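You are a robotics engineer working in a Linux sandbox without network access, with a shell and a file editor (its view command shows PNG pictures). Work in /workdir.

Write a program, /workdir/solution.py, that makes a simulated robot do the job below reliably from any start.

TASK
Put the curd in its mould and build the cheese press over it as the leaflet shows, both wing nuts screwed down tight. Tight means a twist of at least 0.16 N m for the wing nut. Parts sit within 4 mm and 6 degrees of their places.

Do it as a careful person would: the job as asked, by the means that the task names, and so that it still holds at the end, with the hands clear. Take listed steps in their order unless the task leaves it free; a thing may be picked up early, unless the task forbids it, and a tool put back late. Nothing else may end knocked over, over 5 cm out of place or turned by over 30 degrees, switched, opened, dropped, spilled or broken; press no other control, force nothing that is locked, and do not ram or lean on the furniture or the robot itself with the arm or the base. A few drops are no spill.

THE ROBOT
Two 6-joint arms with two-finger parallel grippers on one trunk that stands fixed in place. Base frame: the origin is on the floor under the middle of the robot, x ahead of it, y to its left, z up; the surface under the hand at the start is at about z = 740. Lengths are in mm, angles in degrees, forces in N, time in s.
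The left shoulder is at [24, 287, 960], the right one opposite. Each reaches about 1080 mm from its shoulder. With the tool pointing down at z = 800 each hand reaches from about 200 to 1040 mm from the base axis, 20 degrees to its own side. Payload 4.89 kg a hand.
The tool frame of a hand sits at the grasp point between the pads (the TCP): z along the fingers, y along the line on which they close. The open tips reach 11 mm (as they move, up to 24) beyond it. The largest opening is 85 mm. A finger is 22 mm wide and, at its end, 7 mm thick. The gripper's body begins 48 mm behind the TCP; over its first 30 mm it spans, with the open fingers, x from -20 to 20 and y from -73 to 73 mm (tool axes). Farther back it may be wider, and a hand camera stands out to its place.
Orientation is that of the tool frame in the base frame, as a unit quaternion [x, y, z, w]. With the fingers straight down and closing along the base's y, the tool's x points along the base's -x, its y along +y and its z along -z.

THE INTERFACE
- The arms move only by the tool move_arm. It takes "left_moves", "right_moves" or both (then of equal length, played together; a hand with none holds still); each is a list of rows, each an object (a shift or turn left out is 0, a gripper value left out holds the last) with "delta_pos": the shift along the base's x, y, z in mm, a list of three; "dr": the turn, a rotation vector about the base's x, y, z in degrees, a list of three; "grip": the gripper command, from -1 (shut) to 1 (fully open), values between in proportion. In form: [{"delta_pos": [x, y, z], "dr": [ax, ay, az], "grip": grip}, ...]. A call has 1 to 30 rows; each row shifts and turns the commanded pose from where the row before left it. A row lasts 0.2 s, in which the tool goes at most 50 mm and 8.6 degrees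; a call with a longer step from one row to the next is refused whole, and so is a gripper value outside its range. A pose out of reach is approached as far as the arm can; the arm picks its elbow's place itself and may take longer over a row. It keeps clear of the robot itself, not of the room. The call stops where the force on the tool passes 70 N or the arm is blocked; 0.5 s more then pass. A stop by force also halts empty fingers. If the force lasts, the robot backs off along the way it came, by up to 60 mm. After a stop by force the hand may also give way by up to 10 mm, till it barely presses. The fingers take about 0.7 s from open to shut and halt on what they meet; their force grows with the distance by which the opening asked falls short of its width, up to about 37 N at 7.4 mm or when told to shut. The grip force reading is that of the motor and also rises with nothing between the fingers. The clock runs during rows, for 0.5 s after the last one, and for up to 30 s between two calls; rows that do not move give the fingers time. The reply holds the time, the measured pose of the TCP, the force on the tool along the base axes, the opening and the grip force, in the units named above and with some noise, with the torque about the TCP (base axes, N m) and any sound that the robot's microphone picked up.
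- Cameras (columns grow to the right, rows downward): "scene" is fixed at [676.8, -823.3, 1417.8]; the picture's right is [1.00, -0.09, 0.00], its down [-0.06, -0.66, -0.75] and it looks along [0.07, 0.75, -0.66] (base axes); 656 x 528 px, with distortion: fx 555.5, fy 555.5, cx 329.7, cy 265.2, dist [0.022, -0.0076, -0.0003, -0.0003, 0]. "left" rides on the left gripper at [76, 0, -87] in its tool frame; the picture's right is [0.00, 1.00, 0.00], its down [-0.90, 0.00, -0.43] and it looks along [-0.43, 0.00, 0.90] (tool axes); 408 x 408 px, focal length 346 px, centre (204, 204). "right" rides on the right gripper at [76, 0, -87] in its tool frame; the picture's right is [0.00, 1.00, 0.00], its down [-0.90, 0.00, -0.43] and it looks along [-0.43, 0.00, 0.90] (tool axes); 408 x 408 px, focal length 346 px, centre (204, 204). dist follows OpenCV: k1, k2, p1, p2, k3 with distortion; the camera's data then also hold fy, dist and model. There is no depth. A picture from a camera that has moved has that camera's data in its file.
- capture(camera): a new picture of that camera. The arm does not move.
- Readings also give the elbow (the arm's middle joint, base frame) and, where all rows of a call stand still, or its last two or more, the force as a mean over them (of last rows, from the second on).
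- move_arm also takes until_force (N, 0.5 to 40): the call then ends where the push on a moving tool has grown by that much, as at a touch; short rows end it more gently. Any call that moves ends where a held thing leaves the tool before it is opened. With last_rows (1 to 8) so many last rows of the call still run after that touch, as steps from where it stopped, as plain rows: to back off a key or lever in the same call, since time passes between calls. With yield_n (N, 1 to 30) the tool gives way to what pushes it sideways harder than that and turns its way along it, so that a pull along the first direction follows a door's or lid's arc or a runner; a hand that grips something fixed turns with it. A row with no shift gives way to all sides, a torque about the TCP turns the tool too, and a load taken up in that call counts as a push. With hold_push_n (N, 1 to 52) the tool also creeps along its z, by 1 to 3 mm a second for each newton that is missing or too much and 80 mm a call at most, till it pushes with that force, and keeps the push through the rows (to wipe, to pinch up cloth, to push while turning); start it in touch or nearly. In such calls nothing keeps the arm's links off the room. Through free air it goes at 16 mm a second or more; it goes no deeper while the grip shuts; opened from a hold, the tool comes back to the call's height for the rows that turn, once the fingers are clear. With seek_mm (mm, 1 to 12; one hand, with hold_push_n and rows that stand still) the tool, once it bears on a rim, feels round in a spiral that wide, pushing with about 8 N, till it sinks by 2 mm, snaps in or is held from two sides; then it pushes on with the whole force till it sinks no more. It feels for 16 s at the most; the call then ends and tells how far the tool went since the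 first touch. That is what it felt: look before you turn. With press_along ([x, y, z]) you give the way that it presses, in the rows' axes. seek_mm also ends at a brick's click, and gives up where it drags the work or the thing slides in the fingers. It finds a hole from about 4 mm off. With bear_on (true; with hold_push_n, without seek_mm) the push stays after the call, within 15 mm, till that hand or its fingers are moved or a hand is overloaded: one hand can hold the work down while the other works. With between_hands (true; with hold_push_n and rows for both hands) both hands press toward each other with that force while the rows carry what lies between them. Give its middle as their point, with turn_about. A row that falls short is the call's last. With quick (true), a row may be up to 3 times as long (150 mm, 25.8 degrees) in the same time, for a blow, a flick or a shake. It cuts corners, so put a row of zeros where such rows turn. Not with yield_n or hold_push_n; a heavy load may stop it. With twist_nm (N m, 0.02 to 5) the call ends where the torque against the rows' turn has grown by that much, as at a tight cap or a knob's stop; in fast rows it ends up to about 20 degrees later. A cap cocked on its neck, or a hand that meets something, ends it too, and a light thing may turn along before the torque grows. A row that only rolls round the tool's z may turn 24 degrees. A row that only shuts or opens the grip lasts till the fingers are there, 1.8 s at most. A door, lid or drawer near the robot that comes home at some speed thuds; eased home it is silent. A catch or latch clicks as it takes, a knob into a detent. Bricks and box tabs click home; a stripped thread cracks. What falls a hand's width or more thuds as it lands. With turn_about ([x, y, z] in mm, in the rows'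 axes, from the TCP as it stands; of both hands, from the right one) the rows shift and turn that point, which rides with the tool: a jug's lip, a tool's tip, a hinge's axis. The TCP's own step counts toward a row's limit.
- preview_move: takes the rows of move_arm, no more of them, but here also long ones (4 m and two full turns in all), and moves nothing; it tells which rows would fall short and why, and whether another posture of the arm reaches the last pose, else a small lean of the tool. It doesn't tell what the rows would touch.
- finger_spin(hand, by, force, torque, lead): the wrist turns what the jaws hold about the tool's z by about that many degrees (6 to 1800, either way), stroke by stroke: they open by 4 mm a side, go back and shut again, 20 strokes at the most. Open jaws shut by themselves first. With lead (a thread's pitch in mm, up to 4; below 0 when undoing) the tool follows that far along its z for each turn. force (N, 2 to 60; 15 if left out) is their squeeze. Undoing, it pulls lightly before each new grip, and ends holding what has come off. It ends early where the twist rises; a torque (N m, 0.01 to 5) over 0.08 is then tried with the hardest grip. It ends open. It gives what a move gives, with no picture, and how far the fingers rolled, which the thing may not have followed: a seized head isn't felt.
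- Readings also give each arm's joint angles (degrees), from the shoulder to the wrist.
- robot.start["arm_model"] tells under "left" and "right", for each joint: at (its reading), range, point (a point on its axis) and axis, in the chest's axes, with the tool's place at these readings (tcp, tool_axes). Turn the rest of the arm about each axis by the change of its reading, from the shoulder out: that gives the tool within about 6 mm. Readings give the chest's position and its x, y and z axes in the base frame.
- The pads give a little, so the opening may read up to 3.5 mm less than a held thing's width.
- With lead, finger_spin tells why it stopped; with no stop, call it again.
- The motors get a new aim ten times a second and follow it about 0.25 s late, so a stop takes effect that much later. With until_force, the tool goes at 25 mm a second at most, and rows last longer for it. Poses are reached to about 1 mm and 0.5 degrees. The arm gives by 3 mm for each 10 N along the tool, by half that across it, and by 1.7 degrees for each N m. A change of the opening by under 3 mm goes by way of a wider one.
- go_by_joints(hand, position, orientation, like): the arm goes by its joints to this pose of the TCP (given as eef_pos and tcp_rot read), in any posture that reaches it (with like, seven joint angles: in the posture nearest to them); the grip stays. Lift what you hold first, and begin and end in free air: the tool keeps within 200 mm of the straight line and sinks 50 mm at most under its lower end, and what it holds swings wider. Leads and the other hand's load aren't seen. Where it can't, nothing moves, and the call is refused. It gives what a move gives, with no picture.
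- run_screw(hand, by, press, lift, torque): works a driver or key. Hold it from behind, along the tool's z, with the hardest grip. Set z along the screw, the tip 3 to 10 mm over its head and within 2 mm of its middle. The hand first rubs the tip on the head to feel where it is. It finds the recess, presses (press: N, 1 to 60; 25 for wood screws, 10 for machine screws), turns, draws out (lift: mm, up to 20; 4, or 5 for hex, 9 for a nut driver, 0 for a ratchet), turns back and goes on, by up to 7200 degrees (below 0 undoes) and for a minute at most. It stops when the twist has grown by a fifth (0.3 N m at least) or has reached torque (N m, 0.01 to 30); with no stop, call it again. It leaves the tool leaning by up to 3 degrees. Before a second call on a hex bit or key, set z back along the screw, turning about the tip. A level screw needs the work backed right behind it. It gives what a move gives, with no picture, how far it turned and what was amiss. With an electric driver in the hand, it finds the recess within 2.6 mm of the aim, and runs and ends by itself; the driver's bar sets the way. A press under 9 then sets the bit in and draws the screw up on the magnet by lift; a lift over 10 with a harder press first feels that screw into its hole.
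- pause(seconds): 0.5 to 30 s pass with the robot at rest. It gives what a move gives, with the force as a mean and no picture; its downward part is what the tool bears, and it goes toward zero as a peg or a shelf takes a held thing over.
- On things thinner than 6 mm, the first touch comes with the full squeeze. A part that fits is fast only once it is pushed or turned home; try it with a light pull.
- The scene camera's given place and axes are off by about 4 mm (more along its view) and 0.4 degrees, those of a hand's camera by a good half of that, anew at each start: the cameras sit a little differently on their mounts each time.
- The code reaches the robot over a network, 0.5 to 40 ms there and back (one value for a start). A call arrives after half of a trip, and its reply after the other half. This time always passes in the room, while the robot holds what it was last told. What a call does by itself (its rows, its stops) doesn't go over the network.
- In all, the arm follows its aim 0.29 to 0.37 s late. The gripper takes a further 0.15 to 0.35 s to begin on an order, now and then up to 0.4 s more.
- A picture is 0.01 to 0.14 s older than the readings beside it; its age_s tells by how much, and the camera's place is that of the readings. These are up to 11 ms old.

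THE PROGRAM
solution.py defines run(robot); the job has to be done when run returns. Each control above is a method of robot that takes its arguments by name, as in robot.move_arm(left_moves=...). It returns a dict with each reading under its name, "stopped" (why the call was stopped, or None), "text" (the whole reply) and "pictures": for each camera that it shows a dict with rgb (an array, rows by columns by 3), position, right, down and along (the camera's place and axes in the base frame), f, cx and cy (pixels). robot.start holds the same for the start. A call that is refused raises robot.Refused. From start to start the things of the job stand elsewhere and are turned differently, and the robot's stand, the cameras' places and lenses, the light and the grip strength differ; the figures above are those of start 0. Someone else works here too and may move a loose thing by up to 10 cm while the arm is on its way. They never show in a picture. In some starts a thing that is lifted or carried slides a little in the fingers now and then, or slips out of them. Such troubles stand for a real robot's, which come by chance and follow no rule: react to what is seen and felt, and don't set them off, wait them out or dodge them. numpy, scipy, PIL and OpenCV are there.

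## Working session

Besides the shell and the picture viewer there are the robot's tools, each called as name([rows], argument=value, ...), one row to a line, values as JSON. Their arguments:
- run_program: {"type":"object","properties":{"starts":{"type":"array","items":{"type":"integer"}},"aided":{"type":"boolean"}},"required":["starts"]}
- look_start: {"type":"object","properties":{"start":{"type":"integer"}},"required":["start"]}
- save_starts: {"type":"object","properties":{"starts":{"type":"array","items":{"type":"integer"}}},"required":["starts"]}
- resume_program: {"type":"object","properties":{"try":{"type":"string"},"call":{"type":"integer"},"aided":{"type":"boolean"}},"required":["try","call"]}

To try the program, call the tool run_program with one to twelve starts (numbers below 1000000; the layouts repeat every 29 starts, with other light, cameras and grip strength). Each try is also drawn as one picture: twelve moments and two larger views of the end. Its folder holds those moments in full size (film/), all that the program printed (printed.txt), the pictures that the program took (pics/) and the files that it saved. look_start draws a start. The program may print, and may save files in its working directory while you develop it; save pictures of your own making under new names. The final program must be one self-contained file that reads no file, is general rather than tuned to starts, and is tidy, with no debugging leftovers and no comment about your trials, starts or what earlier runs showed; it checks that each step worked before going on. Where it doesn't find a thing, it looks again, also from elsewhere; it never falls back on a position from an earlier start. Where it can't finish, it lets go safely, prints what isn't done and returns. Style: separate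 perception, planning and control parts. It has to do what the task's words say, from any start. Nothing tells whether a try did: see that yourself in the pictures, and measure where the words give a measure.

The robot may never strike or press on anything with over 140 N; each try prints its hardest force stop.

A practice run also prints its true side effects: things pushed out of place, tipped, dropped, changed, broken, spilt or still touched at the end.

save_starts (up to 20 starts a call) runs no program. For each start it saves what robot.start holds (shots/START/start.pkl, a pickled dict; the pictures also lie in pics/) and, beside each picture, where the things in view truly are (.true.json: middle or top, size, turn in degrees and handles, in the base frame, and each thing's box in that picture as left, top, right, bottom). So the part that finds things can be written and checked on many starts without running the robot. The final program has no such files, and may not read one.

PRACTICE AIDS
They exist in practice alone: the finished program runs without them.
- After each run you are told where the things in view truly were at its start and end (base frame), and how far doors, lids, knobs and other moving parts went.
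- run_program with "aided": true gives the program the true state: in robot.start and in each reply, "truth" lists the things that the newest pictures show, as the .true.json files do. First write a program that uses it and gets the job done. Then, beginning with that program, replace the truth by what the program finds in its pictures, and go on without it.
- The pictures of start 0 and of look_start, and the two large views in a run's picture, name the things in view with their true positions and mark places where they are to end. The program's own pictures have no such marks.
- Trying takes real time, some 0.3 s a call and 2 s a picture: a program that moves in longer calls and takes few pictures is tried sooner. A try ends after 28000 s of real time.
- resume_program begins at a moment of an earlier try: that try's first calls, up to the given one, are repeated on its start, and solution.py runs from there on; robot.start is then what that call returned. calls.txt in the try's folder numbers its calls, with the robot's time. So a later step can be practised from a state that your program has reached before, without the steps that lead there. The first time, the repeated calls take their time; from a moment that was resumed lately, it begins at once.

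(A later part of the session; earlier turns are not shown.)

```bash
cd /workdir && ls && wc -l src/* && cat src/a_head.py src/b_cat.py
```

```text
dev.py
explib.py
geo.py
mont.py
pics
runs
shots
solution.py
src
start0
tmp
truth.py
  168 src/a_head.py
  152 src/b_cat.py
  240 src/c_see.py
  246 src/c_tfind.py
  385 src/d_plan.py
   43 src/devarm.py
   92 src/kin.py
   77 src/t1.py
   19 src/t2.py
   40 src/t3.py
   34 src/t4.py
   25 src/t5.py
 1521 total
"""Builds a cheese press over the curd, as the leaflet shows.

The file has five parts: geometry, the catalogue of the press's parts, perception (pictures to
poses), planning (poses to grasps, viewpoints and routes) and control (the arms and the job).
Lengths are in mm, angles in degrees, forces in N; a pose is a 4 x 4 matrix in the base frame.
"""
from dataclasses import dataclass
from functools import lru_cache
from itertools import product

import cv2
import numpy as np
from scipy import ndimage
from scipy.spatial import ConvexHull
from scipy.spatial.transform import Rotation

# ------------------------------------------------------------------------------------------------
# Geometry
# ------------------------------------------------------------------------------------------------

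X, Y, UP = np.eye(3)
FLAT = np.array([1.0, 1.0, 0.0])


def unit(v):
    v = np.asarray(v, float)
    return v / np.maximum(np.linalg.norm(v, axis=-1, keepdims=True), 1e-9)


def spin(axis, degrees):
    return Rotation.from_rotvec(unit(axis) * degrees, degrees=True).as_matrix()


def turn_between(before, after):
    """The rotation vector that takes one attitude into another."""
    return Rotation.from_matrix(after @ before.T).as_rotvec(degrees=True)


def heading(degrees):
    return np.array([np.cos(np.radians(degrees)), np.sin(np.radians(degrees)), 0.0])


def bearing(v):
    return np.degrees(np.arctan2(v[1], v[0]))


def angle(a, b):
    return np.degrees(np.arccos(np.clip(unit(a) @ unit(b), -1, 1)))


def apart(a, b):
    """The distance between points as seen from above."""
    return np.linalg.norm(np.asarray(a)[..., :2] - np.asarray(b)[..., :2], axis=-1)


def wrap(degrees, period=360):
    return (degrees + period / 2) % period - period / 2


def pose(attitude=np.eye(3), position=(0, 0, 0)):
    T = np.eye(4)
    T[:3, :3], T[:3, 3] = attitude, position
    return T


def shifted(T, by):
    return pose(T[:3, :3], T[:3, 3] + by)


def backed(tool, by):
    """The tool's pose after it has drawn back along its fingers."""
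    return shifted(tool, -by * tool[:3, 2])


def turned(T, attitude, about):
    """The pose T after a turn about a point."""
    return pose(attitude @ T[:3, :3], about + attitude @ (T[:3, 3] - about))


def place(T, points):
    return np.asarray(points, float) @ T[:3, :3].T + T[:3, 3]


def inverse(T):
    return pose(T[:3, :3].T, -T[:3, :3].T @ T[:3, 3])


def down(yaw):
    """The tool pointing down; at yaw 0 its camera is on the side of the robot."""
    return spin(UP, yaw) @ np.diag([-1.0, 1.0, -1.0])


def lathe(*profile, at=(0, 0), sides=36):
    """The corners of a turned shape with the given (radius, height) profile."""
    rim = np.array([heading(360 * i / sides) for i in range(sides)])
    return np.concatenate([rim * radius + [*at, z] for radius, z in profile])


def block(xs, ys, zs):
    return np.array(list(product(xs, ys, zs)), float)


class Solid:
    """A shape made of convex pieces, with sample points along all of its edges.

    marks are circles drawn on level faces: (radius, height, +1 on top or -1 below, x).
    A hollow solid is open at its top, so that what stands inside can be seen through there.
    """

    def __init__(self, pieces, marks=(), spacing=4.0, hollow=False):
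        self.pieces, self.hollow, self.planes, samples = pieces, hollow, [], []
        for corners in pieces:
            hull = ConvexHull(corners)
            self.planes.append(np.unique(hull.equations.round(5), axis=0))
            for one, neighbours in enumerate(hull.neighbors):
                for other in neighbours[neighbours > one]:
                    faces = hull.equations[[one, other]]
                    if faces[0, :3] @ faces[1, :3] < 0.9999:
                        ends = np.intersect1d(hull.simplices[one], hull.simplices[other])
                        samples += self._along(*corners[ends], faces, spacing)
        for radius, z, side, x in marks:
            rim = lathe((radius / 0.99, z), at=(x, 0), sides=22)
            for a, b in zip(rim, np.roll(rim, 1, axis=0)):
                samples += self._along(a, b, np.array([[0, 0, side, -side * z]] * 2), 99)
        self.points, self.tangents, self.faces, self.lengths = map(np.array, zip(*samples))
        bend = np.sum(self.faces[:, 0, :3] * self.faces[:, 1, :3], axis=1)
        self.sharp = (bend < 0.85) | (bend > 0.9999)
        self.outward = unit(self.faces[:, :, :3].sum(axis=1))
        self.corners = np.concatenate(pieces)
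        self.middle = (self.corners.min(axis=0) + self.corners.max(axis=0)) / 2
        self.half = self.corners.max(axis=0) - self.middle
        self.radius = np.linalg.norm(self.corners - self.middle, axis=1).max()

    @staticmethod
    def _along(a, b, faces, spacing):
        length = np.linalg.norm(b - a)
        count = max(1, round(length / spacing))
        return [(a + (b - a) * (i + 0.5) / count, (b - a) / length, faces, length / count)
                for i in range(count)]

    def edges_seen(self, eyes):
        """For eyes in the solid's frame: which samples are on its outline, and which on creases."""
        facing = (eyes @ self.faces.reshape(-1, 4)[:, :3].T + self.faces[..., 3].ravel()) > 0
        one, other = facing[..., 0::2], facing[..., 1::2]
        return one ^ other, one & other & self.sharp

    def distance(self, points, limit):
        """About how near the points come to the solid (in its frame), if nearer than limit."""
        points = points[np.all(np.abs(points - self.middle) < self.half + limit, axis=1)]
        return min((points @ planes[:, :3].T + planes[:, 3]).max(axis=1).min(initial=limit)
                   for planes in self.planes)

    def hides(self, points, eye):
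        """Which of the points the solid hides from the eye (all in the solid's frame)."""
        hidden = np.zeros(len(points), bool)
        for planes in self.planes:
            start = points @ planes[:, :3].T + planes[:, 3] + 0.4
            slope = (eye - points) @ planes[:, :3].T
            cross = -start / np.where(np.abs(slope) < 1e-9, 1e-9, slope)
            enter = np.where(slope < 0, cross, 0).max(axis=1)
            leave = np.where(slope >= 0, cross, np.inf)
            crossed = enter < np.minimum(leave.min(axis=1), 1)
            if self.hollow:
                crossed &= (enter > 0) | (planes[leave.argmin(axis=1), 2] < 0.99)
            hidden |= crossed
        return hidden



# ------------------------------------------------------------------------------------------------
# Catalogue: the parts (origin in the middle of the underside, z up), the hand and the leaflet
# ------------------------------------------------------------------------------------------------

TABLE = 740.0
ROD_X, ROD_TOP, PEG_SHOULDER = 77.0, 219.0, 18.0
LEVELS = np.array([0, 10, 16, PEG_SHOULDER])  # table, peg board, bar, peg


@dataclass(eq=False)
class Kind:
    name: str
    colour: str
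    solid: Solid
    round: bool = True
    reversible: bool = False


def wing(side):
    outline = [(6.5, 1.5), (10.5, 3.5), (21, 14.5), (20.5, 22), (13.5, 22), (6.5, 12)]
    return np.array([(side * x, y, z) for x, z in outline for y in (-1.8, 1.8)])


def bore(radius, top, bottom=0, x=0):
    return [(radius, top, 1, x), (radius, bottom, -1, x)]


BASE = Kind("base", "dark wood", Solid(
    [block((-104.6, 104.6), (-61.6, 61.6), (1, 34))]
    + [lathe((4, 34), (4, ROD_TOP), at=(x, 0), sides=12) for x in (-ROD_X, ROD_X)],
    [(44.5, 36.5, 1, 0), (48.5, 36.5, 1, 0)], 5), round=False)
BOARD = Kind("peg board", "dark wood", Solid(
    [block((-99.5, 99.5), (-49.5, 49.5), (0, 10))]), round=False)
PEG = Kind("peg", "dark wood", Solid(
    [lathe((8, 10), (8, PEG_SHOULDER), sides=12), lathe((3, PEG_SHOULDER), (3, 24), sides=8)]))
PEG_PLACES = block((-65, 0, 65), (-26, 26), (0,))
SAUCER = Kind("saucer", "grey", Solid([lathe((36, 0), (59, 12))], hollow=True))
PAN = Kind("pan", "grey", Solid([lathe((42, 0), (52, 21))], hollow=True))
MOULD = Kind("mould", "grey", Solid(
    [lathe((34.5, 0), (34.5, 74))], [(31.5, 74, 1, 0)], hollow=True))
CURD = Kind("curd", "cream", Solid(
    [lathe((24, 0), (28.5, 5), (28.5, 49), (24, 54))]), reversible=True)
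FOLLOWER = Kind("follower", "pale wood", Solid(
    [lathe((28.6, 0), (29.4, 12)), lathe((7, 12), (7, 30), (5, 33), sides=18)], spacing=3))
PUSHER = Kind("pusher", "blue", Solid(
    [lathe((23, 0), (23, 36))], bore(7.3, 36), 3), reversible=True)
BAR = Kind("bar", "pale wood", Solid(
    [block((-98, 98), (-16, 16), (0, 16))], bore(4.4, 16, x=-ROD_X) + bore(4.4, 16, x=ROD_X)),
    round=False, reversible=True)
SPRING = Kind("spring", "red", Solid(
    [lathe((8.5, 0.5), (8.5, 27.5), sides=24)], bore(5.5, 27.5, 0.5), 2), reversible=True)
WASHER = Kind("washer", "grey", Solid(
    [lathe((12.5, 0), (12.5, 5))], bore(4.2, 5), 2.5), reversible=True)
NUT = Kind("wing nut", "brass", Solid(
    [lathe((8, 0), (8, 12), sides=24), wing(1), wing(-1)], bore(3.6, 12), 2), round=False)
PITCH = 1.25


@dataclass(eq=False)
class Thing:
    kind: Kind
    pose: np.ndarray
    quality: float = 0.0

    @property
    def middle(self):
        return place(self.pose, self.kind.solid.middle)

    @property
    def corners(self):
        return place(self.pose, self.kind.solid.corners)

    @property
    def tilt(self):
        return angle(self.pose[:3, 2], UP)

    @property
    def flipped(self):
        """The pose with the other end up."""
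        return turned(self.pose, spin(self.pose[:3, 0], 180), self.middle)

    def distance(self, points, limit):
        return self.kind.solid.distance(place(inverse(self.pose), points), limit)

    def gap(self, other, limit):
        """About how much air there is between two things, if less than limit."""
        sizes = self.kind.solid.radius + other.kind.solid.radius
        if np.linalg.norm(self.middle - other.middle) > sizes + limit:
            return limit
        return min(a.kind.solid.distance(place(inverse(a.pose) @ b.pose, b.kind.solid.points), limit)
                   for a, b in ((self, other), (other, self)))


@dataclass(eq=False)
class Seat:
    """A step of the leaflet. Heights are above the table: level is that of the part's underside
    in its place, entry that of the rim or tip which it has to get past."""
    kind: Kind
    level: float
    entry: float
    x: float = 0.0
    centred_on: Kind = BASE
    tips_above: float = 0.0
    part: Thing = None


def leaflet():
    """The steps in their order."""
    def pair(kind, level, **more):
        return [Seat(kind, level, ROD_TOP, x, **more) for x in (-ROD_X, ROD_X)]

    return [Seat(PAN, 34, 38), Seat(MOULD, 38, 56),
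            Seat(CURD, 42, 112, centred_on=MOULD, tips_above=114),
            Seat(FOLLOWER, 96, 112, centred_on=MOULD), Seat(PUSHER, 108, 129, centred_on=FOLLOWER),
            Seat(BAR, 144, ROD_TOP), *pair(SPRING, 160), Seat(BAR, 188, ROD_TOP),
            *pair(WASHER, 204, tips_above=205), *pair(NUT, 209)]


MOUNT = pose(spin(Y, -25.47) @ spin(UP, 90), (76, 0, -86.7))
WIDE_OPEN = 85.0


def tip_reach(opening):
    """How far the finger tips stand out beyond the TCP at this opening."""
    return -32.8 + np.sqrt(57.0 ** 2 - (opening / 2 - 5.8) ** 2)


def finger_pieces(opening):
    """The pads and knuckles at this opening, as convex pieces in the tool frame."""
    half, tip = opening / 2, tip_reach(opening)
    pad = np.concatenate([block((-11, 11), (half, half + 7), (tip,)),
                          block((-11, 11), (half, half + 12.5), (tip - 7, tip - 38))])
    knuckle = np.concatenate([block((-14, 14), (half, half + 15), (tip - 34,)),
                              block((-20, 20), (half - 4, half + 31), (tip - 45,)),
                              block((-20, 20), (half - 4, 45 + 0.33 * opening), (-48, -78))])
    return [piece * [1, side, 1] for piece in (pad, knuckle) for side in (1, -1)]


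@lru_cache(maxsize=None)
def hand(opening):
    """The whole hand with its camera, at an opening in whole mm."""
    body = [block((-22, 22), (-45, 45), (-48, -98)), lathe((42, -96), (42, -205), sides=12),
            block((20, 100), (-18, 18), (-76, -115)), block((-58, -20), (-18, 18), (-78, -120))]
    return Kind("hand", "grey", Solid(finger_pieces(opening) + body, spacing=7))


PADS = Kind("open pads", "grey", Solid(
    [np.concatenate([block((11,), (44, 49.1), (-26.7, 10.8)),
                     block((-11,), (42.5, 49.1), (-26.7, 10.8))]) * [1, side, 1]
     for side in (1, -1)], spacing=1.5))
```

```bash
cd /workdir && cat src/c_see.py
```

```text
# ------------------------------------------------------------------------------------------------
# Perception
# ------------------------------------------------------------------------------------------------

# Each colour is a stretch in the plane of log(red / green) and log(blue / green), both taken
# relative to the table top, which cancels the light and the camera's colour cast.
COLOURS = {
    "table": ((0.0, 0.02), (-0.02, -0.12)),
    "grey": ((0.18, 0.2), (0.24, -0.05)),
    "cream": ((0.26, -0.16), (0.29, -0.36)),
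    "pale wood": ((0.43, -0.2), (0.54, -0.35)),
    "dark wood": ((0.44, 0.0), (0.68, -0.36)),
    "brass": ((0.38, -0.46), (0.62, -1.15)),
    "red": ((0.95, 0.1), (2.2, 0.05)),
    "blue": ((-0.1, 0.5), (-0.5, 0.7)),
}


# How far a pose may stray in a fit: along its own axes and about them.
RESTING = np.array([20, 20, 0.01, 0.01, 0.01, 10])
UPRIGHT = np.array([5, 5, 3, 0.01, 0.01, 10])
SLIDING = np.array([0.01, 0.01, 6, 0.01, 0.01, 0.01])
LOOSE = np.array([5.0, 5, 5, 10, 10, 10])
MOUNTED = np.array([2.0, 2, 2, 0.3, 0.3, 0.3])


def lookup(image, uv):
    """The image's values at pixel positions of any shape."""
    flat = uv.reshape(-1, 2).astype(np.float32)
    rows = np.resize(flat, (-(-len(flat) // 1024), 1024, 2))
    values = cv2.remap(image, rows, None, cv2.INTER_LINEAR, borderMode=cv2.BORDER_REPLICATE)
    return values.reshape(-1, *image.shape[2:])[:len(flat)].reshape(*uv.shape[:-1], *image.shape[2:])


def blank(mask, uv):
    """Zeroes the mask within the hull of the pixels and a margin around it."""
    outline = cv2.convexHull(uv.round().astype(np.int32))
    cv2.fillConvexPoly(mask, outline, 0)
    cv2.polylines(mask, [outline], True, 0, 13)


class Camera:
    """What is learnt about a hand camera: its true mount on the tool and the colour of the table."""

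    def __init__(self):
        self.mount = MOUNT
        self.table_colour = None

    def learn_colour(self, views):
        pixels = np.concatenate([view.rgb[view.clear > 0] for view in views])
        green = pixels[(pixels[:, 1] > 1.12 * pixels[:, 0]) & (pixels[:, 1] > 0.8 * pixels[:, 2])]
        self.table_colour = np.median(green[green[:, 1] >= np.percentile(green[:, 1], 25)], axis=0)


class View:
    """One picture of a hand camera, with the tool's pose and opening when it was taken."""

    def __init__(self, picture, camera, tool, opening):
        self.rgb, self.camera, self.tool = picture["rgb"].astype(np.float32), camera, tool
        self.focal, self.centre = picture["f"], np.array([picture["cx"], picture["cy"]]) - 0.5
        self.clear = np.zeros(self.rgb.shape[:2], np.float32)
        self.clear[2:-2, 2:-2] = 1
        for piece in finger_pieces(opening):
            blank(self.clear, self.project(place(tool, piece)))
        red, green, blue = np.moveaxis(cv2.GaussianBlur(self.rgb, (0, 0), 0.7), -1, 0)
        self.texture = np.dstack([(red + green + blue) / 3, 1.5 * (red - green), 1.5 * (blue - green)])
        self._shares = None

    @property
    def eye(self):
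        return self.tool @ self.camera.mount

    def project(self, points):
        local = place(inverse(self.eye), points)
        return local[..., :2] / np.maximum(local[..., 2:], 5) * self.focal + self.centre

    def shows(self, point, radius):
        """Whether some of a ball lies within the picture."""
        local = place(inverse(self.eye), point)
        return np.abs(local[:2]).max() < local[2] * self.centre[0] / self.focal + 1.2 * radius

    def share(self, colour):
        """For each pixel, how surely it has this colour (0 to 1)."""
        if self._shares is None:
            smooth = cv2.GaussianBlur(self.rgb, (0, 0), 0.8)
            logs = np.log((smooth + 4) / (self.camera.table_colour + 4))
            chroma = logs[..., [0, 2]] - logs[..., 1:2]
            spread = 0.06 + 1.5 / (smooth.mean(axis=2) + 4)
            misses = []
            for a, b in np.array(list(COLOURS.values()), np.float32):
                along = np.clip((chroma - a) @ (b - a) / ((b - a) @ (b - a)), 0, 1)
                misses.append(np.sum((chroma - a - along[..., None] * (b - a)) ** 2, axis=2))
            odds = np.exp((np.min(misses, axis=0) - misses) / (2 * spread ** 2))
            self._shares = dict(zip(COLOURS, (odds / odds.sum(axis=0)).astype(np.float32)))
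        return self._shares[colour]

    def across(self, points, tangents, outward):
        """Pixels of edge points, the edges' outward normals there, and pixels per mm along them."""
        uv = self.project(points)
        along = self.project(points + tangents) - uv
        normals = unit(along)[:, ::-1] * [1, -1]
        side = np.sum(normals * (self.project(points + outward) - uv), axis=1, keepdims=True)
        return uv, np.where(side < 0, -normals, normals), np.linalg.norm(along, axis=1)

    def edges_near(self, uv, normals, span):
        """The offset and the strength of the likeliest edge across each point, within span."""
        steps = np.arange(-round(2 * span) - 2, round(2 * span) + 3) / 2
        lines = uv[:, None] + steps[:, None] * normals[:, None]
        aside = normals[:, None, ::-1] * [1, -1]
        profile = sum(lookup(self.texture, lines + k * aside) for k in (-1, 0, 1)) / 3
        change = np.linalg.norm(profile[:, 2:] - profile[:, :-2], axis=2)
        change /= profile[..., 0].mean(axis=1, keepdims=True) + 25
        before, here, after = change[:, :-2], change[:, 1:-1], change[:, 2:]
        peaks = np.where((here >= before) & (here > after), here, 0)
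        best = np.argmax(np.sqrt(peaks) * np.exp(-0.7 * (steps[2:-2] / span) ** 2), axis=1)
        a, b, c = (values[np.arange(len(uv)), best] for values in (before, here, after))
        fraction = np.clip((a - c) / np.minimum(2 * (a - 2 * b + c), -1e-6), -0.5, 0.5)
        return steps[2:-2][best] + 0.5 * fraction, peaks[np.arange(len(uv)), best]


def visible_edges(thing, view, others=()):
    """Indices of the thing's edge samples that the view shows, and which are on the outline."""
    solid, eye = thing.kind.solid, view.eye[:3, 3]
    outline, crease = solid.edges_seen(place(inverse(thing.pose), eye))
    shown = np.flatnonzero(outline | crease)
    if thing.kind is PADS:
        return shown[np.abs(solid.tangents[shown, 0]) < 0.5], None
    shown = shown[lookup(view.clear, view.project(place(thing.pose, solid.points[shown]))) > 0.9]
    ray = unit(thing.middle - eye)
    for other in [thing] + [other for other in others if other is not thing]:
        miss = np.linalg.norm(np.cross(other.middle - eye, ray))
        if len(shown) and miss < 1.3 * (solid.radius + other.kind.solid.radius):
            points = place(inverse(other.pose) @ thing.pose, solid.points[shown])
            shown = shown[~other.kind.solid.hides(points, place(inverse(other.pose), eye))]
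    return shown, outline[shown]


def zoom(thing, view):
    """By how much to widen tolerances in pixels for a thing that is seen from close by."""
    distance = np.linalg.norm(thing.middle - view.eye[:3, 3])
    return 1.0 if thing.kind is PADS else max(1.0, 0.6 * view.focal / distance)


def measure_edges(thing, view, shown, span):
    """World points, pixels, normals, weights, offsets and strengths of the edges in a view."""
    solid, attitude = thing.kind.solid, thing.pose[:3, :3]
    points = place(thing.pose, solid.points[shown])
    uv, normals, scale = view.across(points, solid.tangents[shown] @ attitude.T,
                                     solid.outward[shown] @ attitude.T)
    weights = np.minimum(solid.lengths[shown] * scale / 4, 1.5)
    return (points, uv, normals, weights) + view.edges_near(uv, normals, span)


def painted(solid):
    """Which edge samples have the kind's colour: all but those of the base's steel rods."""
    return solid.points[:, 2] < 80


def nudged(T, twist, about=(0, 0, 0)):
    """The pose T after a small shift and turn (radians), both in its own frame."""
    step = turned(np.eye(4), Rotation.from_rotvec(twist[3:]).as_matrix(), np.asarray(about, float))
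    return T @ shifted(step, twist[:3])


def fit(things, views, slack, others=(), spans=(7, 5, 4, 3, 2, 2), cameras=()):
    """Moves the things till their edges lie on the pictures' edges, and grades the result.

    slack is how far each may stray along (mm) and about (degrees) its own axes. The mounts of
    the cameras that are named are corrected along with the poses.
    """
    prior = np.concatenate([slack] * len(things) + [MOUNTED] * len(cameras))
    prior = prior * np.resize([1, 1, 1] + [np.pi / 180] * 3, len(prior))
    strayed = np.zeros(len(prior))
    sights = [(thing, view) for thing, view in product(things, views)
              if view.shows(thing.middle, thing.kind.solid.radius)]
    sights += [(Thing(PADS, view.tool), view) for view in views if view.camera in cameras]
    for span in spans:
        lhs, rhs = np.diag(prior ** -2.0), -strayed * prior ** -2.0
        for thing, view in sights:
            shown, _ = visible_edges(thing, view, others)
            if len(shown) < 6:
                continue
            wide = span * zoom(thing, view)
            points, uv, normals, weights, offsets, strengths = measure_edges(thing, view, shown, wide)
            local = place(inverse(view.eye), points)
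            pull = np.column_stack([normals * view.focal, np.sum(normals * (view.centre - uv), axis=1)])
            pull /= local[:, 2:]
            rows = np.zeros((len(shown), len(prior)))
            if thing in things:
                own = pull @ view.eye[:3, :3].T @ thing.pose[:3, :3]
                levers = thing.kind.solid.points[shown] - thing.kind.solid.middle
                i = 6 * things.index(thing)
                rows[:, i:i + 6] = np.hstack([own, np.cross(levers, own)])
            if view.camera in cameras:
                j = 6 * (len(things) + cameras.index(view.camera))
                rows[:, j:j + 6] = -np.hstack([pull, np.cross(local, pull)])
            weights = weights * np.minimum(strengths / 0.12, 1) / (1 + (2.5 * offsets / wide) ** 2)
            weights *= (span / wide) ** 2
            lhs += rows.T @ (rows * weights[:, None])
            rhs += rows.T @ (offsets * weights)
        step = np.linalg.solve(lhs, rhs)
        strayed += step
        for thing, twist in zip(things, step.reshape(-1, 6)):
            thing.pose = nudged(thing.pose, twist, thing.kind.solid.middle)
        for camera, twist in zip(cameras, step.reshape(-1, 6)[len(things):]):
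            camera.mount = nudged(camera.mount, twist)
    for thing in things:
        thing.quality = grade(thing, views, others)


def grade(thing, views, others=()):
    """How well the pictures bear out the thing at its pose (0 to 1), by edges and by colour."""
    edges, colours = np.array([0.0, 3.0]), np.array([0.0, 1.0])
    for view in views:
        shown, outline = visible_edges(thing, view, others)
        if len(shown) >= 6:
            wide = 2 * zoom(thing, view)
            _, uv, normals, weights, offsets, strengths = measure_edges(thing, view, shown, wide)
            found = np.minimum(strengths / 0.1, 1) * np.exp(-(offsets / (0.75 * wide)) ** 2)
            inside = lookup(view.share(thing.kind.colour), uv - 1.25 * wide * normals)
            outline = outline & painted(thing.kind.solid)[shown]
            edges += found @ weights, weights.sum()
            colours += inside @ (weights * outline), weights @ outline
    return edges[0] / edges[1] * min(1.0, colours[0] / colours[1] / 0.6)


def find_pads(view):
    """Shifts the camera's mount till the open pads are drawn on their picture."""
    pads = Thing(PADS, view.tool)
    shown, _ = visible_edges(pads, view)
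    points, _, normals, *_ = measure_edges(pads, view, shown, 2)
    shifts = block(*[np.arange(-8, 8.1, 0.8)] * 3)
    uv = view.project(points - shifts[:, None])
    grey = np.log(view.texture[..., 0] + 20)
    contrast = np.abs(lookup(grey, uv + 1.5 * normals) - lookup(grey, uv - 1.5 * normals))
    ends = np.abs(PADS.solid.tangents[shown, 1]) > 0.5
    best = shifts[np.argmax(np.minimum(contrast, 0.4) @ (1 + 2 * ends))]
    view.camera.mount = inverse(view.tool) @ shifted(view.eye, best)
```

```bash
cd /workdir && cat src/c_tfind.py
```

```text
CHANCE = np.random.default_rng(0)
CELL = 3.0
AREA = np.dstack(np.meshgrid(np.arange(380, 1250, CELL), np.arange(-720, 780, CELL), [TABLE],
                             indexing="ij"))


def colour_at(points, views, colour):
    """The mean share of the colour at the points' pixels, and how many views show each point."""
    total, count = 0.0, 0.0
    for view in views:
        uv = view.project(points)
        shown = lookup(view.clear, uv)
        total, count = total + shown * lookup(view.share(colour), uv), count + shown
    return total / np.maximum(count, 0.5), count


def footprint(corners, shape, origin):
    """The cells of a grid that lie under a convex piece."""
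    cells = np.zeros(shape, np.uint8)
    outline = cv2.convexHull((16 * (corners[:, 1::-1] - origin[1::-1]) / CELL).round().astype(np.int32))
    return cv2.fillConvexPoly(cells, outline, 1, shift=4) > 0


def spot(kind, views, allowed, raised=0.0):
    """The upright poses where the views show most of the kind's colour and shape, best first."""
    body = kind.solid.pieces[0]
    picture, _ = colour_at(AREA + UP * (raised + body[:, 2].max()), views, kind.colour)
    size = int(np.linalg.norm(body[:, :2], axis=1).max() / CELL) + 7
    yaws = np.arange(0, 180, 180 if kind.round or kind is NUT else 4)
    scores = []
    for yaw in yaws:
        inside = footprint(body @ spin(UP, yaw).T, (2 * size + 1,) * 2, -size * CELL * FLAT)
        distance = CELL * ndimage.distance_transform_edt(~inside)
        around = (distance > 6) & (distance < 18)
        stamp = inside / inside.sum() - around / around.sum()
        scores.append(cv2.filter2D(picture.astype(np.float32), -1, stamp))
    best, yaw = np.max(scores, axis=0) * allowed, yaws[np.argmax(scores, axis=0)]
    peaks = np.argwhere((best == ndimage.maximum_filter(best, 9)) & (best > 0.08))
    return [Thing(kind, pose(spin(UP, yaw[cell]), AREA[cell] + UP * raised), best[cell])
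            for cell in sorted(map(tuple, peaks), key=lambda cell: -best[cell])]


def support(kind, attitudes, middles, view, width):
    """For many poses at once: how many of the edges the view bears out, less those it doesn't."""
    solid = kind.solid
    eyes = np.einsum("nji,nj->ni", attitudes, view.eye[:3, 3] - middles) + solid.middle
    outline, crease = solid.edges_seen(eyes)
    used = painted(solid) & (np.arange(len(solid.points)) % 2 == 0)
    n, s = np.nonzero((outline | crease) & used)
    own = np.stack([solid.points - solid.middle, solid.tangents, solid.outward], axis=2)
    points, tangents, outward = np.moveaxis(attitudes[n] @ own[s], 2, 0)
    uv, normals, scale = view.across(points + middles[n], tangents, outward)
    inner, outer = uv - width * normals, uv + width * normals
    inside, outside = lookup(view.texture, inner), lookup(view.texture, outer)
    contrast = np.linalg.norm(inside - outside, axis=1) / (np.maximum(inside, outside)[:, 0] + 25)
    contrast = np.minimum(contrast / 0.35, 1)
    within, without = (lookup(view.share(kind.colour), side) for side in (inner, outer))
    merit = np.where(outline[n, s], (0.3 + within) * contrast + within * (1 - without) - 0.9,
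                     0.5 * np.maximum(within, without) * contrast - 0.17)
    return np.bincount(n, merit * solid.lengths[s] * scale * lookup(view.clear, uv), len(middles))


def sift(kind, views, attitudes, middles, freedom, breadth):
    """Improves a crowd of guessed poses in rounds; gives the best few that differ, as Things."""
    size = kind.solid.radius
    views = [view for view in views if view.shows(middles.mean(axis=0), size + 20)]
    for step, width in ((1.0, 4), (0.6, 3), (0.4, 2.5), (0.25, 2), (0.0, 2)):
        lowest = (attitudes[:, 2] @ (kind.solid.corners - kind.solid.middle).T).min(axis=1)
        middles[:, 2] = np.maximum(middles[:, 2], TABLE - 1 - lowest)
        merit = sum((support(kind, attitudes, middles, view, width) for view in views),
                    np.zeros(len(middles)))
        leaders, order = [], np.argsort(-merit)
        while len(order) and len(leaders) < breadth:
            leaders.append(order[0])
            alike = np.abs(np.einsum("nij,ij->nj", attitudes[order], attitudes[order[0]]))
            order = order[(alike[:, 2 * kind.round:].min(axis=1) < 0.98)
                          | (np.linalg.norm(middles[order] - middles[order[0]], axis=1) > size / 2)]
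        chosen = np.repeat(leaders, 40)
        noise = CHANCE.normal(size=(len(chosen), 6)) * step * freedom
        noise[::40] = 0
        attitudes = Rotation.from_rotvec(noise[:, 3:] * 4.5 / size).as_matrix() @ attitudes[chosen]
        middles = middles[chosen] + noise[:, :3] * (1.5 + size / 25)
    return [Thing(kind, pose(attitude, middle - attitude @ kind.solid.middle))
            for attitude, middle in zip(attitudes[::40], middles[::40])]


def locate(guess, views, others=()):
    """The upright pose near a rough guess that best explains the views."""
    reach = np.linspace(-1, 1, 15) * min(guess.kind.solid.radius, 20)
    middles = guess.middle + block(reach, reach, (0,))
    attitudes = np.repeat([guess.pose[:3, :3]], len(middles), axis=0)
    thing = sift(guess.kind, views, attitudes, middles, np.array([1, 1, 0, 0, 0, 1]), 2)[0]
    fit([thing], views, RESTING, others, spans=(4, 3, 2, 2))
    return thing


def orient(kind, views, near, others=()):
    """The pose, however it lies, that best explains the views of a thing somewhere near a point."""
    reach = np.linspace(-1, 1, 25) * (25 + kind.solid.radius / 2)
    points = block(near[0] + reach, near[1] + reach, near[2] + reach / 1.5)
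    points = points[points[:, 2] > TABLE + 2]
    share, count = colour_at(points, views, kind.colour)
    odds = (share * count) ** 8 + 1e-9
    middles = points[CHANCE.choice(len(points), 6000, p=odds / odds.sum())]
    attitudes = Rotation.random(len(middles), random_state=CHANCE).as_matrix()
    upright = Rotation.from_rotvec(np.outer(CHANCE.uniform(0, np.pi, 1000), UP)).as_matrix()
    things = sift(kind, views, attitudes, middles, np.ones(6), 40)[:16]
    things += sift(kind, views, upright, middles[:1000], np.array([1, 1, 1, 0.5, 0.5, 1]), 8)[:4]
    for thing in things:
        fit([thing], views, LOOSE, others, spans=(4, 3, 3, 2, 2))
        thing.quality -= 0.04 * max(0, TABLE - 2.5 - thing.corners[:, 2].min())
    return max(things, key=lambda thing: thing.quality)


def recognise(guess, views, others=()):
    """The pose of a thing that stands or lies near the guess; exactly upright if it is about so."""
    kind = guess.kind
    thing = orient(kind, views, guess.middle, others)
    if kind.reversible and thing.tilt > 90:
        thing.pose = thing.flipped
    standing = [locate(guess, views, others)]
    if thing.tilt < 15:
        upright = Thing(kind, levelled(thing.pose, thing.middle))
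        fit([upright], views, UPRIGHT, others, spans=(3, 2, 2))
        off = min(TABLE + LEVELS - upright.pose[2, 3], key=abs)
        if abs(off) < 3:
            upright.pose = shifted(upright.pose, off * UP)
            fit([upright], views, RESTING, others, spans=(2, 2))
        standing.append(upright)
    best = max(standing, key=lambda option: option.quality)
    return best if best.quality > thing.quality - 0.04 else thing


def levelled(T, about, leaving=0.0):
    """The pose T turned the shortest way till its z axis is upright, or as far off as is left."""
    axis = np.cross(T[:3, 2], UP) + 1e-6 * T[:3, 0]
    return turned(T, spin(axis, max(0.0, angle(T[:3, 2], UP) - leaving)), about)


class Bench:
    """What stands where: the table top, the things on it, and room left by whatever else is there.

    The maps are over the cells of AREA; inland and room are distances from the table's edge and
    from the fixtures, such as the leaflet, of which only the ground plan is known.
    """

    def __init__(self, views):
        green = [colour_at(AREA, [view], "table")[0] for view in views]
        self.bare = np.max(green, axis=0) > 0.5
        patches, _ = ndimage.label(ndimage.binary_opening(self.bare, iterations=3))
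        largest = patches == np.argmax(np.bincount(patches.ravel())[1:]) + 1
        top = footprint(AREA[largest], largest.shape, AREA[0, 0])
        self.inland = CELL * ndimage.distance_transform_edt(top)
        self.room = np.full(top.shape, 1000.0)
        self.things = []

    def all_of(self, kind):
        return [thing for thing in self.things if thing.kind is kind]

    def is_taken(self, guess):
        """Whether a known thing already accounts for the place of this one."""
        def inside(a, b):
            if a.kind.solid.hollow and a.kind.colour != b.kind.colour:
                return False
            body = a.kind.solid.planes[0]
            return (body[:, :3] @ place(inverse(a.pose), b.middle) + body[:, 3]).max() < 1

        return any(inside(thing, guess) or inside(guess, thing)
                   or (thing.kind is guess.kind and np.linalg.norm(thing.middle - guess.middle) < 15)
                   for thing in self.things if thing.kind is not PEG)

    def guesses(self, kind, views, raised=0.0):
        """Places on the table, within the arms' reach, that look like this kind of thing."""
        allowed = (self.inland > 0) & (self.room > 0) & (AREA[..., 0] < 1100)
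        return spot(kind, views, allowed, raised)

    def enter_standing(self, wanted, views):
        """Adds the best finds among things that stand upright, up to the wanted numbers."""
        finds = []
        for kind, count in wanted.items():
            if len(self.all_of(kind)) < count:
                guesses = self.guesses(kind, views, PEG_SHOULDER * (kind is WASHER))
                finds += [locate(guess, views) for guess in guesses[:3 + 2 * count]]
        for thing in sorted(finds, key=lambda thing: -thing.quality):
            needed = len(self.all_of(thing.kind)) < wanted[thing.kind]
            if needed and thing.quality > (0.62 if thing.kind is WASHER else 0.46) and not self.is_taken(thing):
                self.things.append(thing)

    def enter_fixtures(self, views):
        """Adds the board's pegs, and marks as fixtures all large things that have no name."""
        for board in self.all_of(BOARD):
            self.things += [Thing(PEG, pose(position=at)) for at in place(board.pose, PEG_PLACES)]
        shown = np.zeros(self.bare.shape, bool)
        for view in views:
            unexplained = view.clear.copy()
            for thing in self.things:
                for piece in thing.kind.solid.pieces:
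                    blank(unexplained, view.project(place(thing.pose, piece)))
            shown |= lookup(unexplained, view.project(AREA)) > 0.5
        odd = shown & ~self.bare & (self.inland > 0)
        cores = CELL * ndimage.distance_transform_edt(odd) > 21
        if cores.any():
            self.room = CELL * ndimage.distance_transform_edt(~cores) - 24

    def level_under(self, point, but):
        """The height of the highest surface below a point."""
        column = np.array([[*point[:2], z] for z in np.arange(TABLE, point[2], 3)])
        solid = [thing.corners[:len(thing.kind.solid.pieces[0]), 2].max() for thing in self.things
                 if thing is not but and len(column) and thing.distance(column, 1) < 0]
        return max([TABLE] + solid)

    def at(self, chart, points):
        """The values of one of the maps under these points."""
        cells = np.round((points[..., :2] - AREA[0, 0, :2]) / CELL).astype(int)
        return chart[tuple(np.moveaxis(np.clip(cells, 0, np.array(chart.shape) - 1), -1, 0))]

    def room_at(self, points):
        """How far points are from the fixtures, which lean away from the robot and are not tall."""
        heights = points[:, 2] - TABLE
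        room = self.at(self.room, points - 0.45 * heights[:, None] * X)
        return np.maximum(room, heights - 290)


def refit(thing, views, others):
    """A thing that should be about where it was, as the views show it."""
    again = Thing(thing.kind, thing.pose)
    others = [other for other in others if other is not thing]
    fit([again], views, RESTING if thing.tilt < 0.5 else LOOSE / 10, others, spans=(6, 4, 3, 2, 2))
    return again


def refit_held(thing, view, others):
    """The held thing as the view shows it: slid down between the pads, or else shifted anyhow."""
    others = [other for other in others if other is not thing]
    options = []
    for slide in range(0, 16, 3):
        option = Thing(thing.kind, shifted(thing.pose, -slide * UP))
        fit([option], [view], SLIDING, others, spans=(4, 3, 2))
        option.quality -= 0.006 * slide
        options.append(option)
    slid = max(options, key=lambda option: option.quality)
    askew = Thing(thing.kind, slid.pose)
    fit([askew], [view], LOOSE, others)
    return askew if askew.quality > slid.quality + 0.1 * (thing.kind is not PAN) else slid
```

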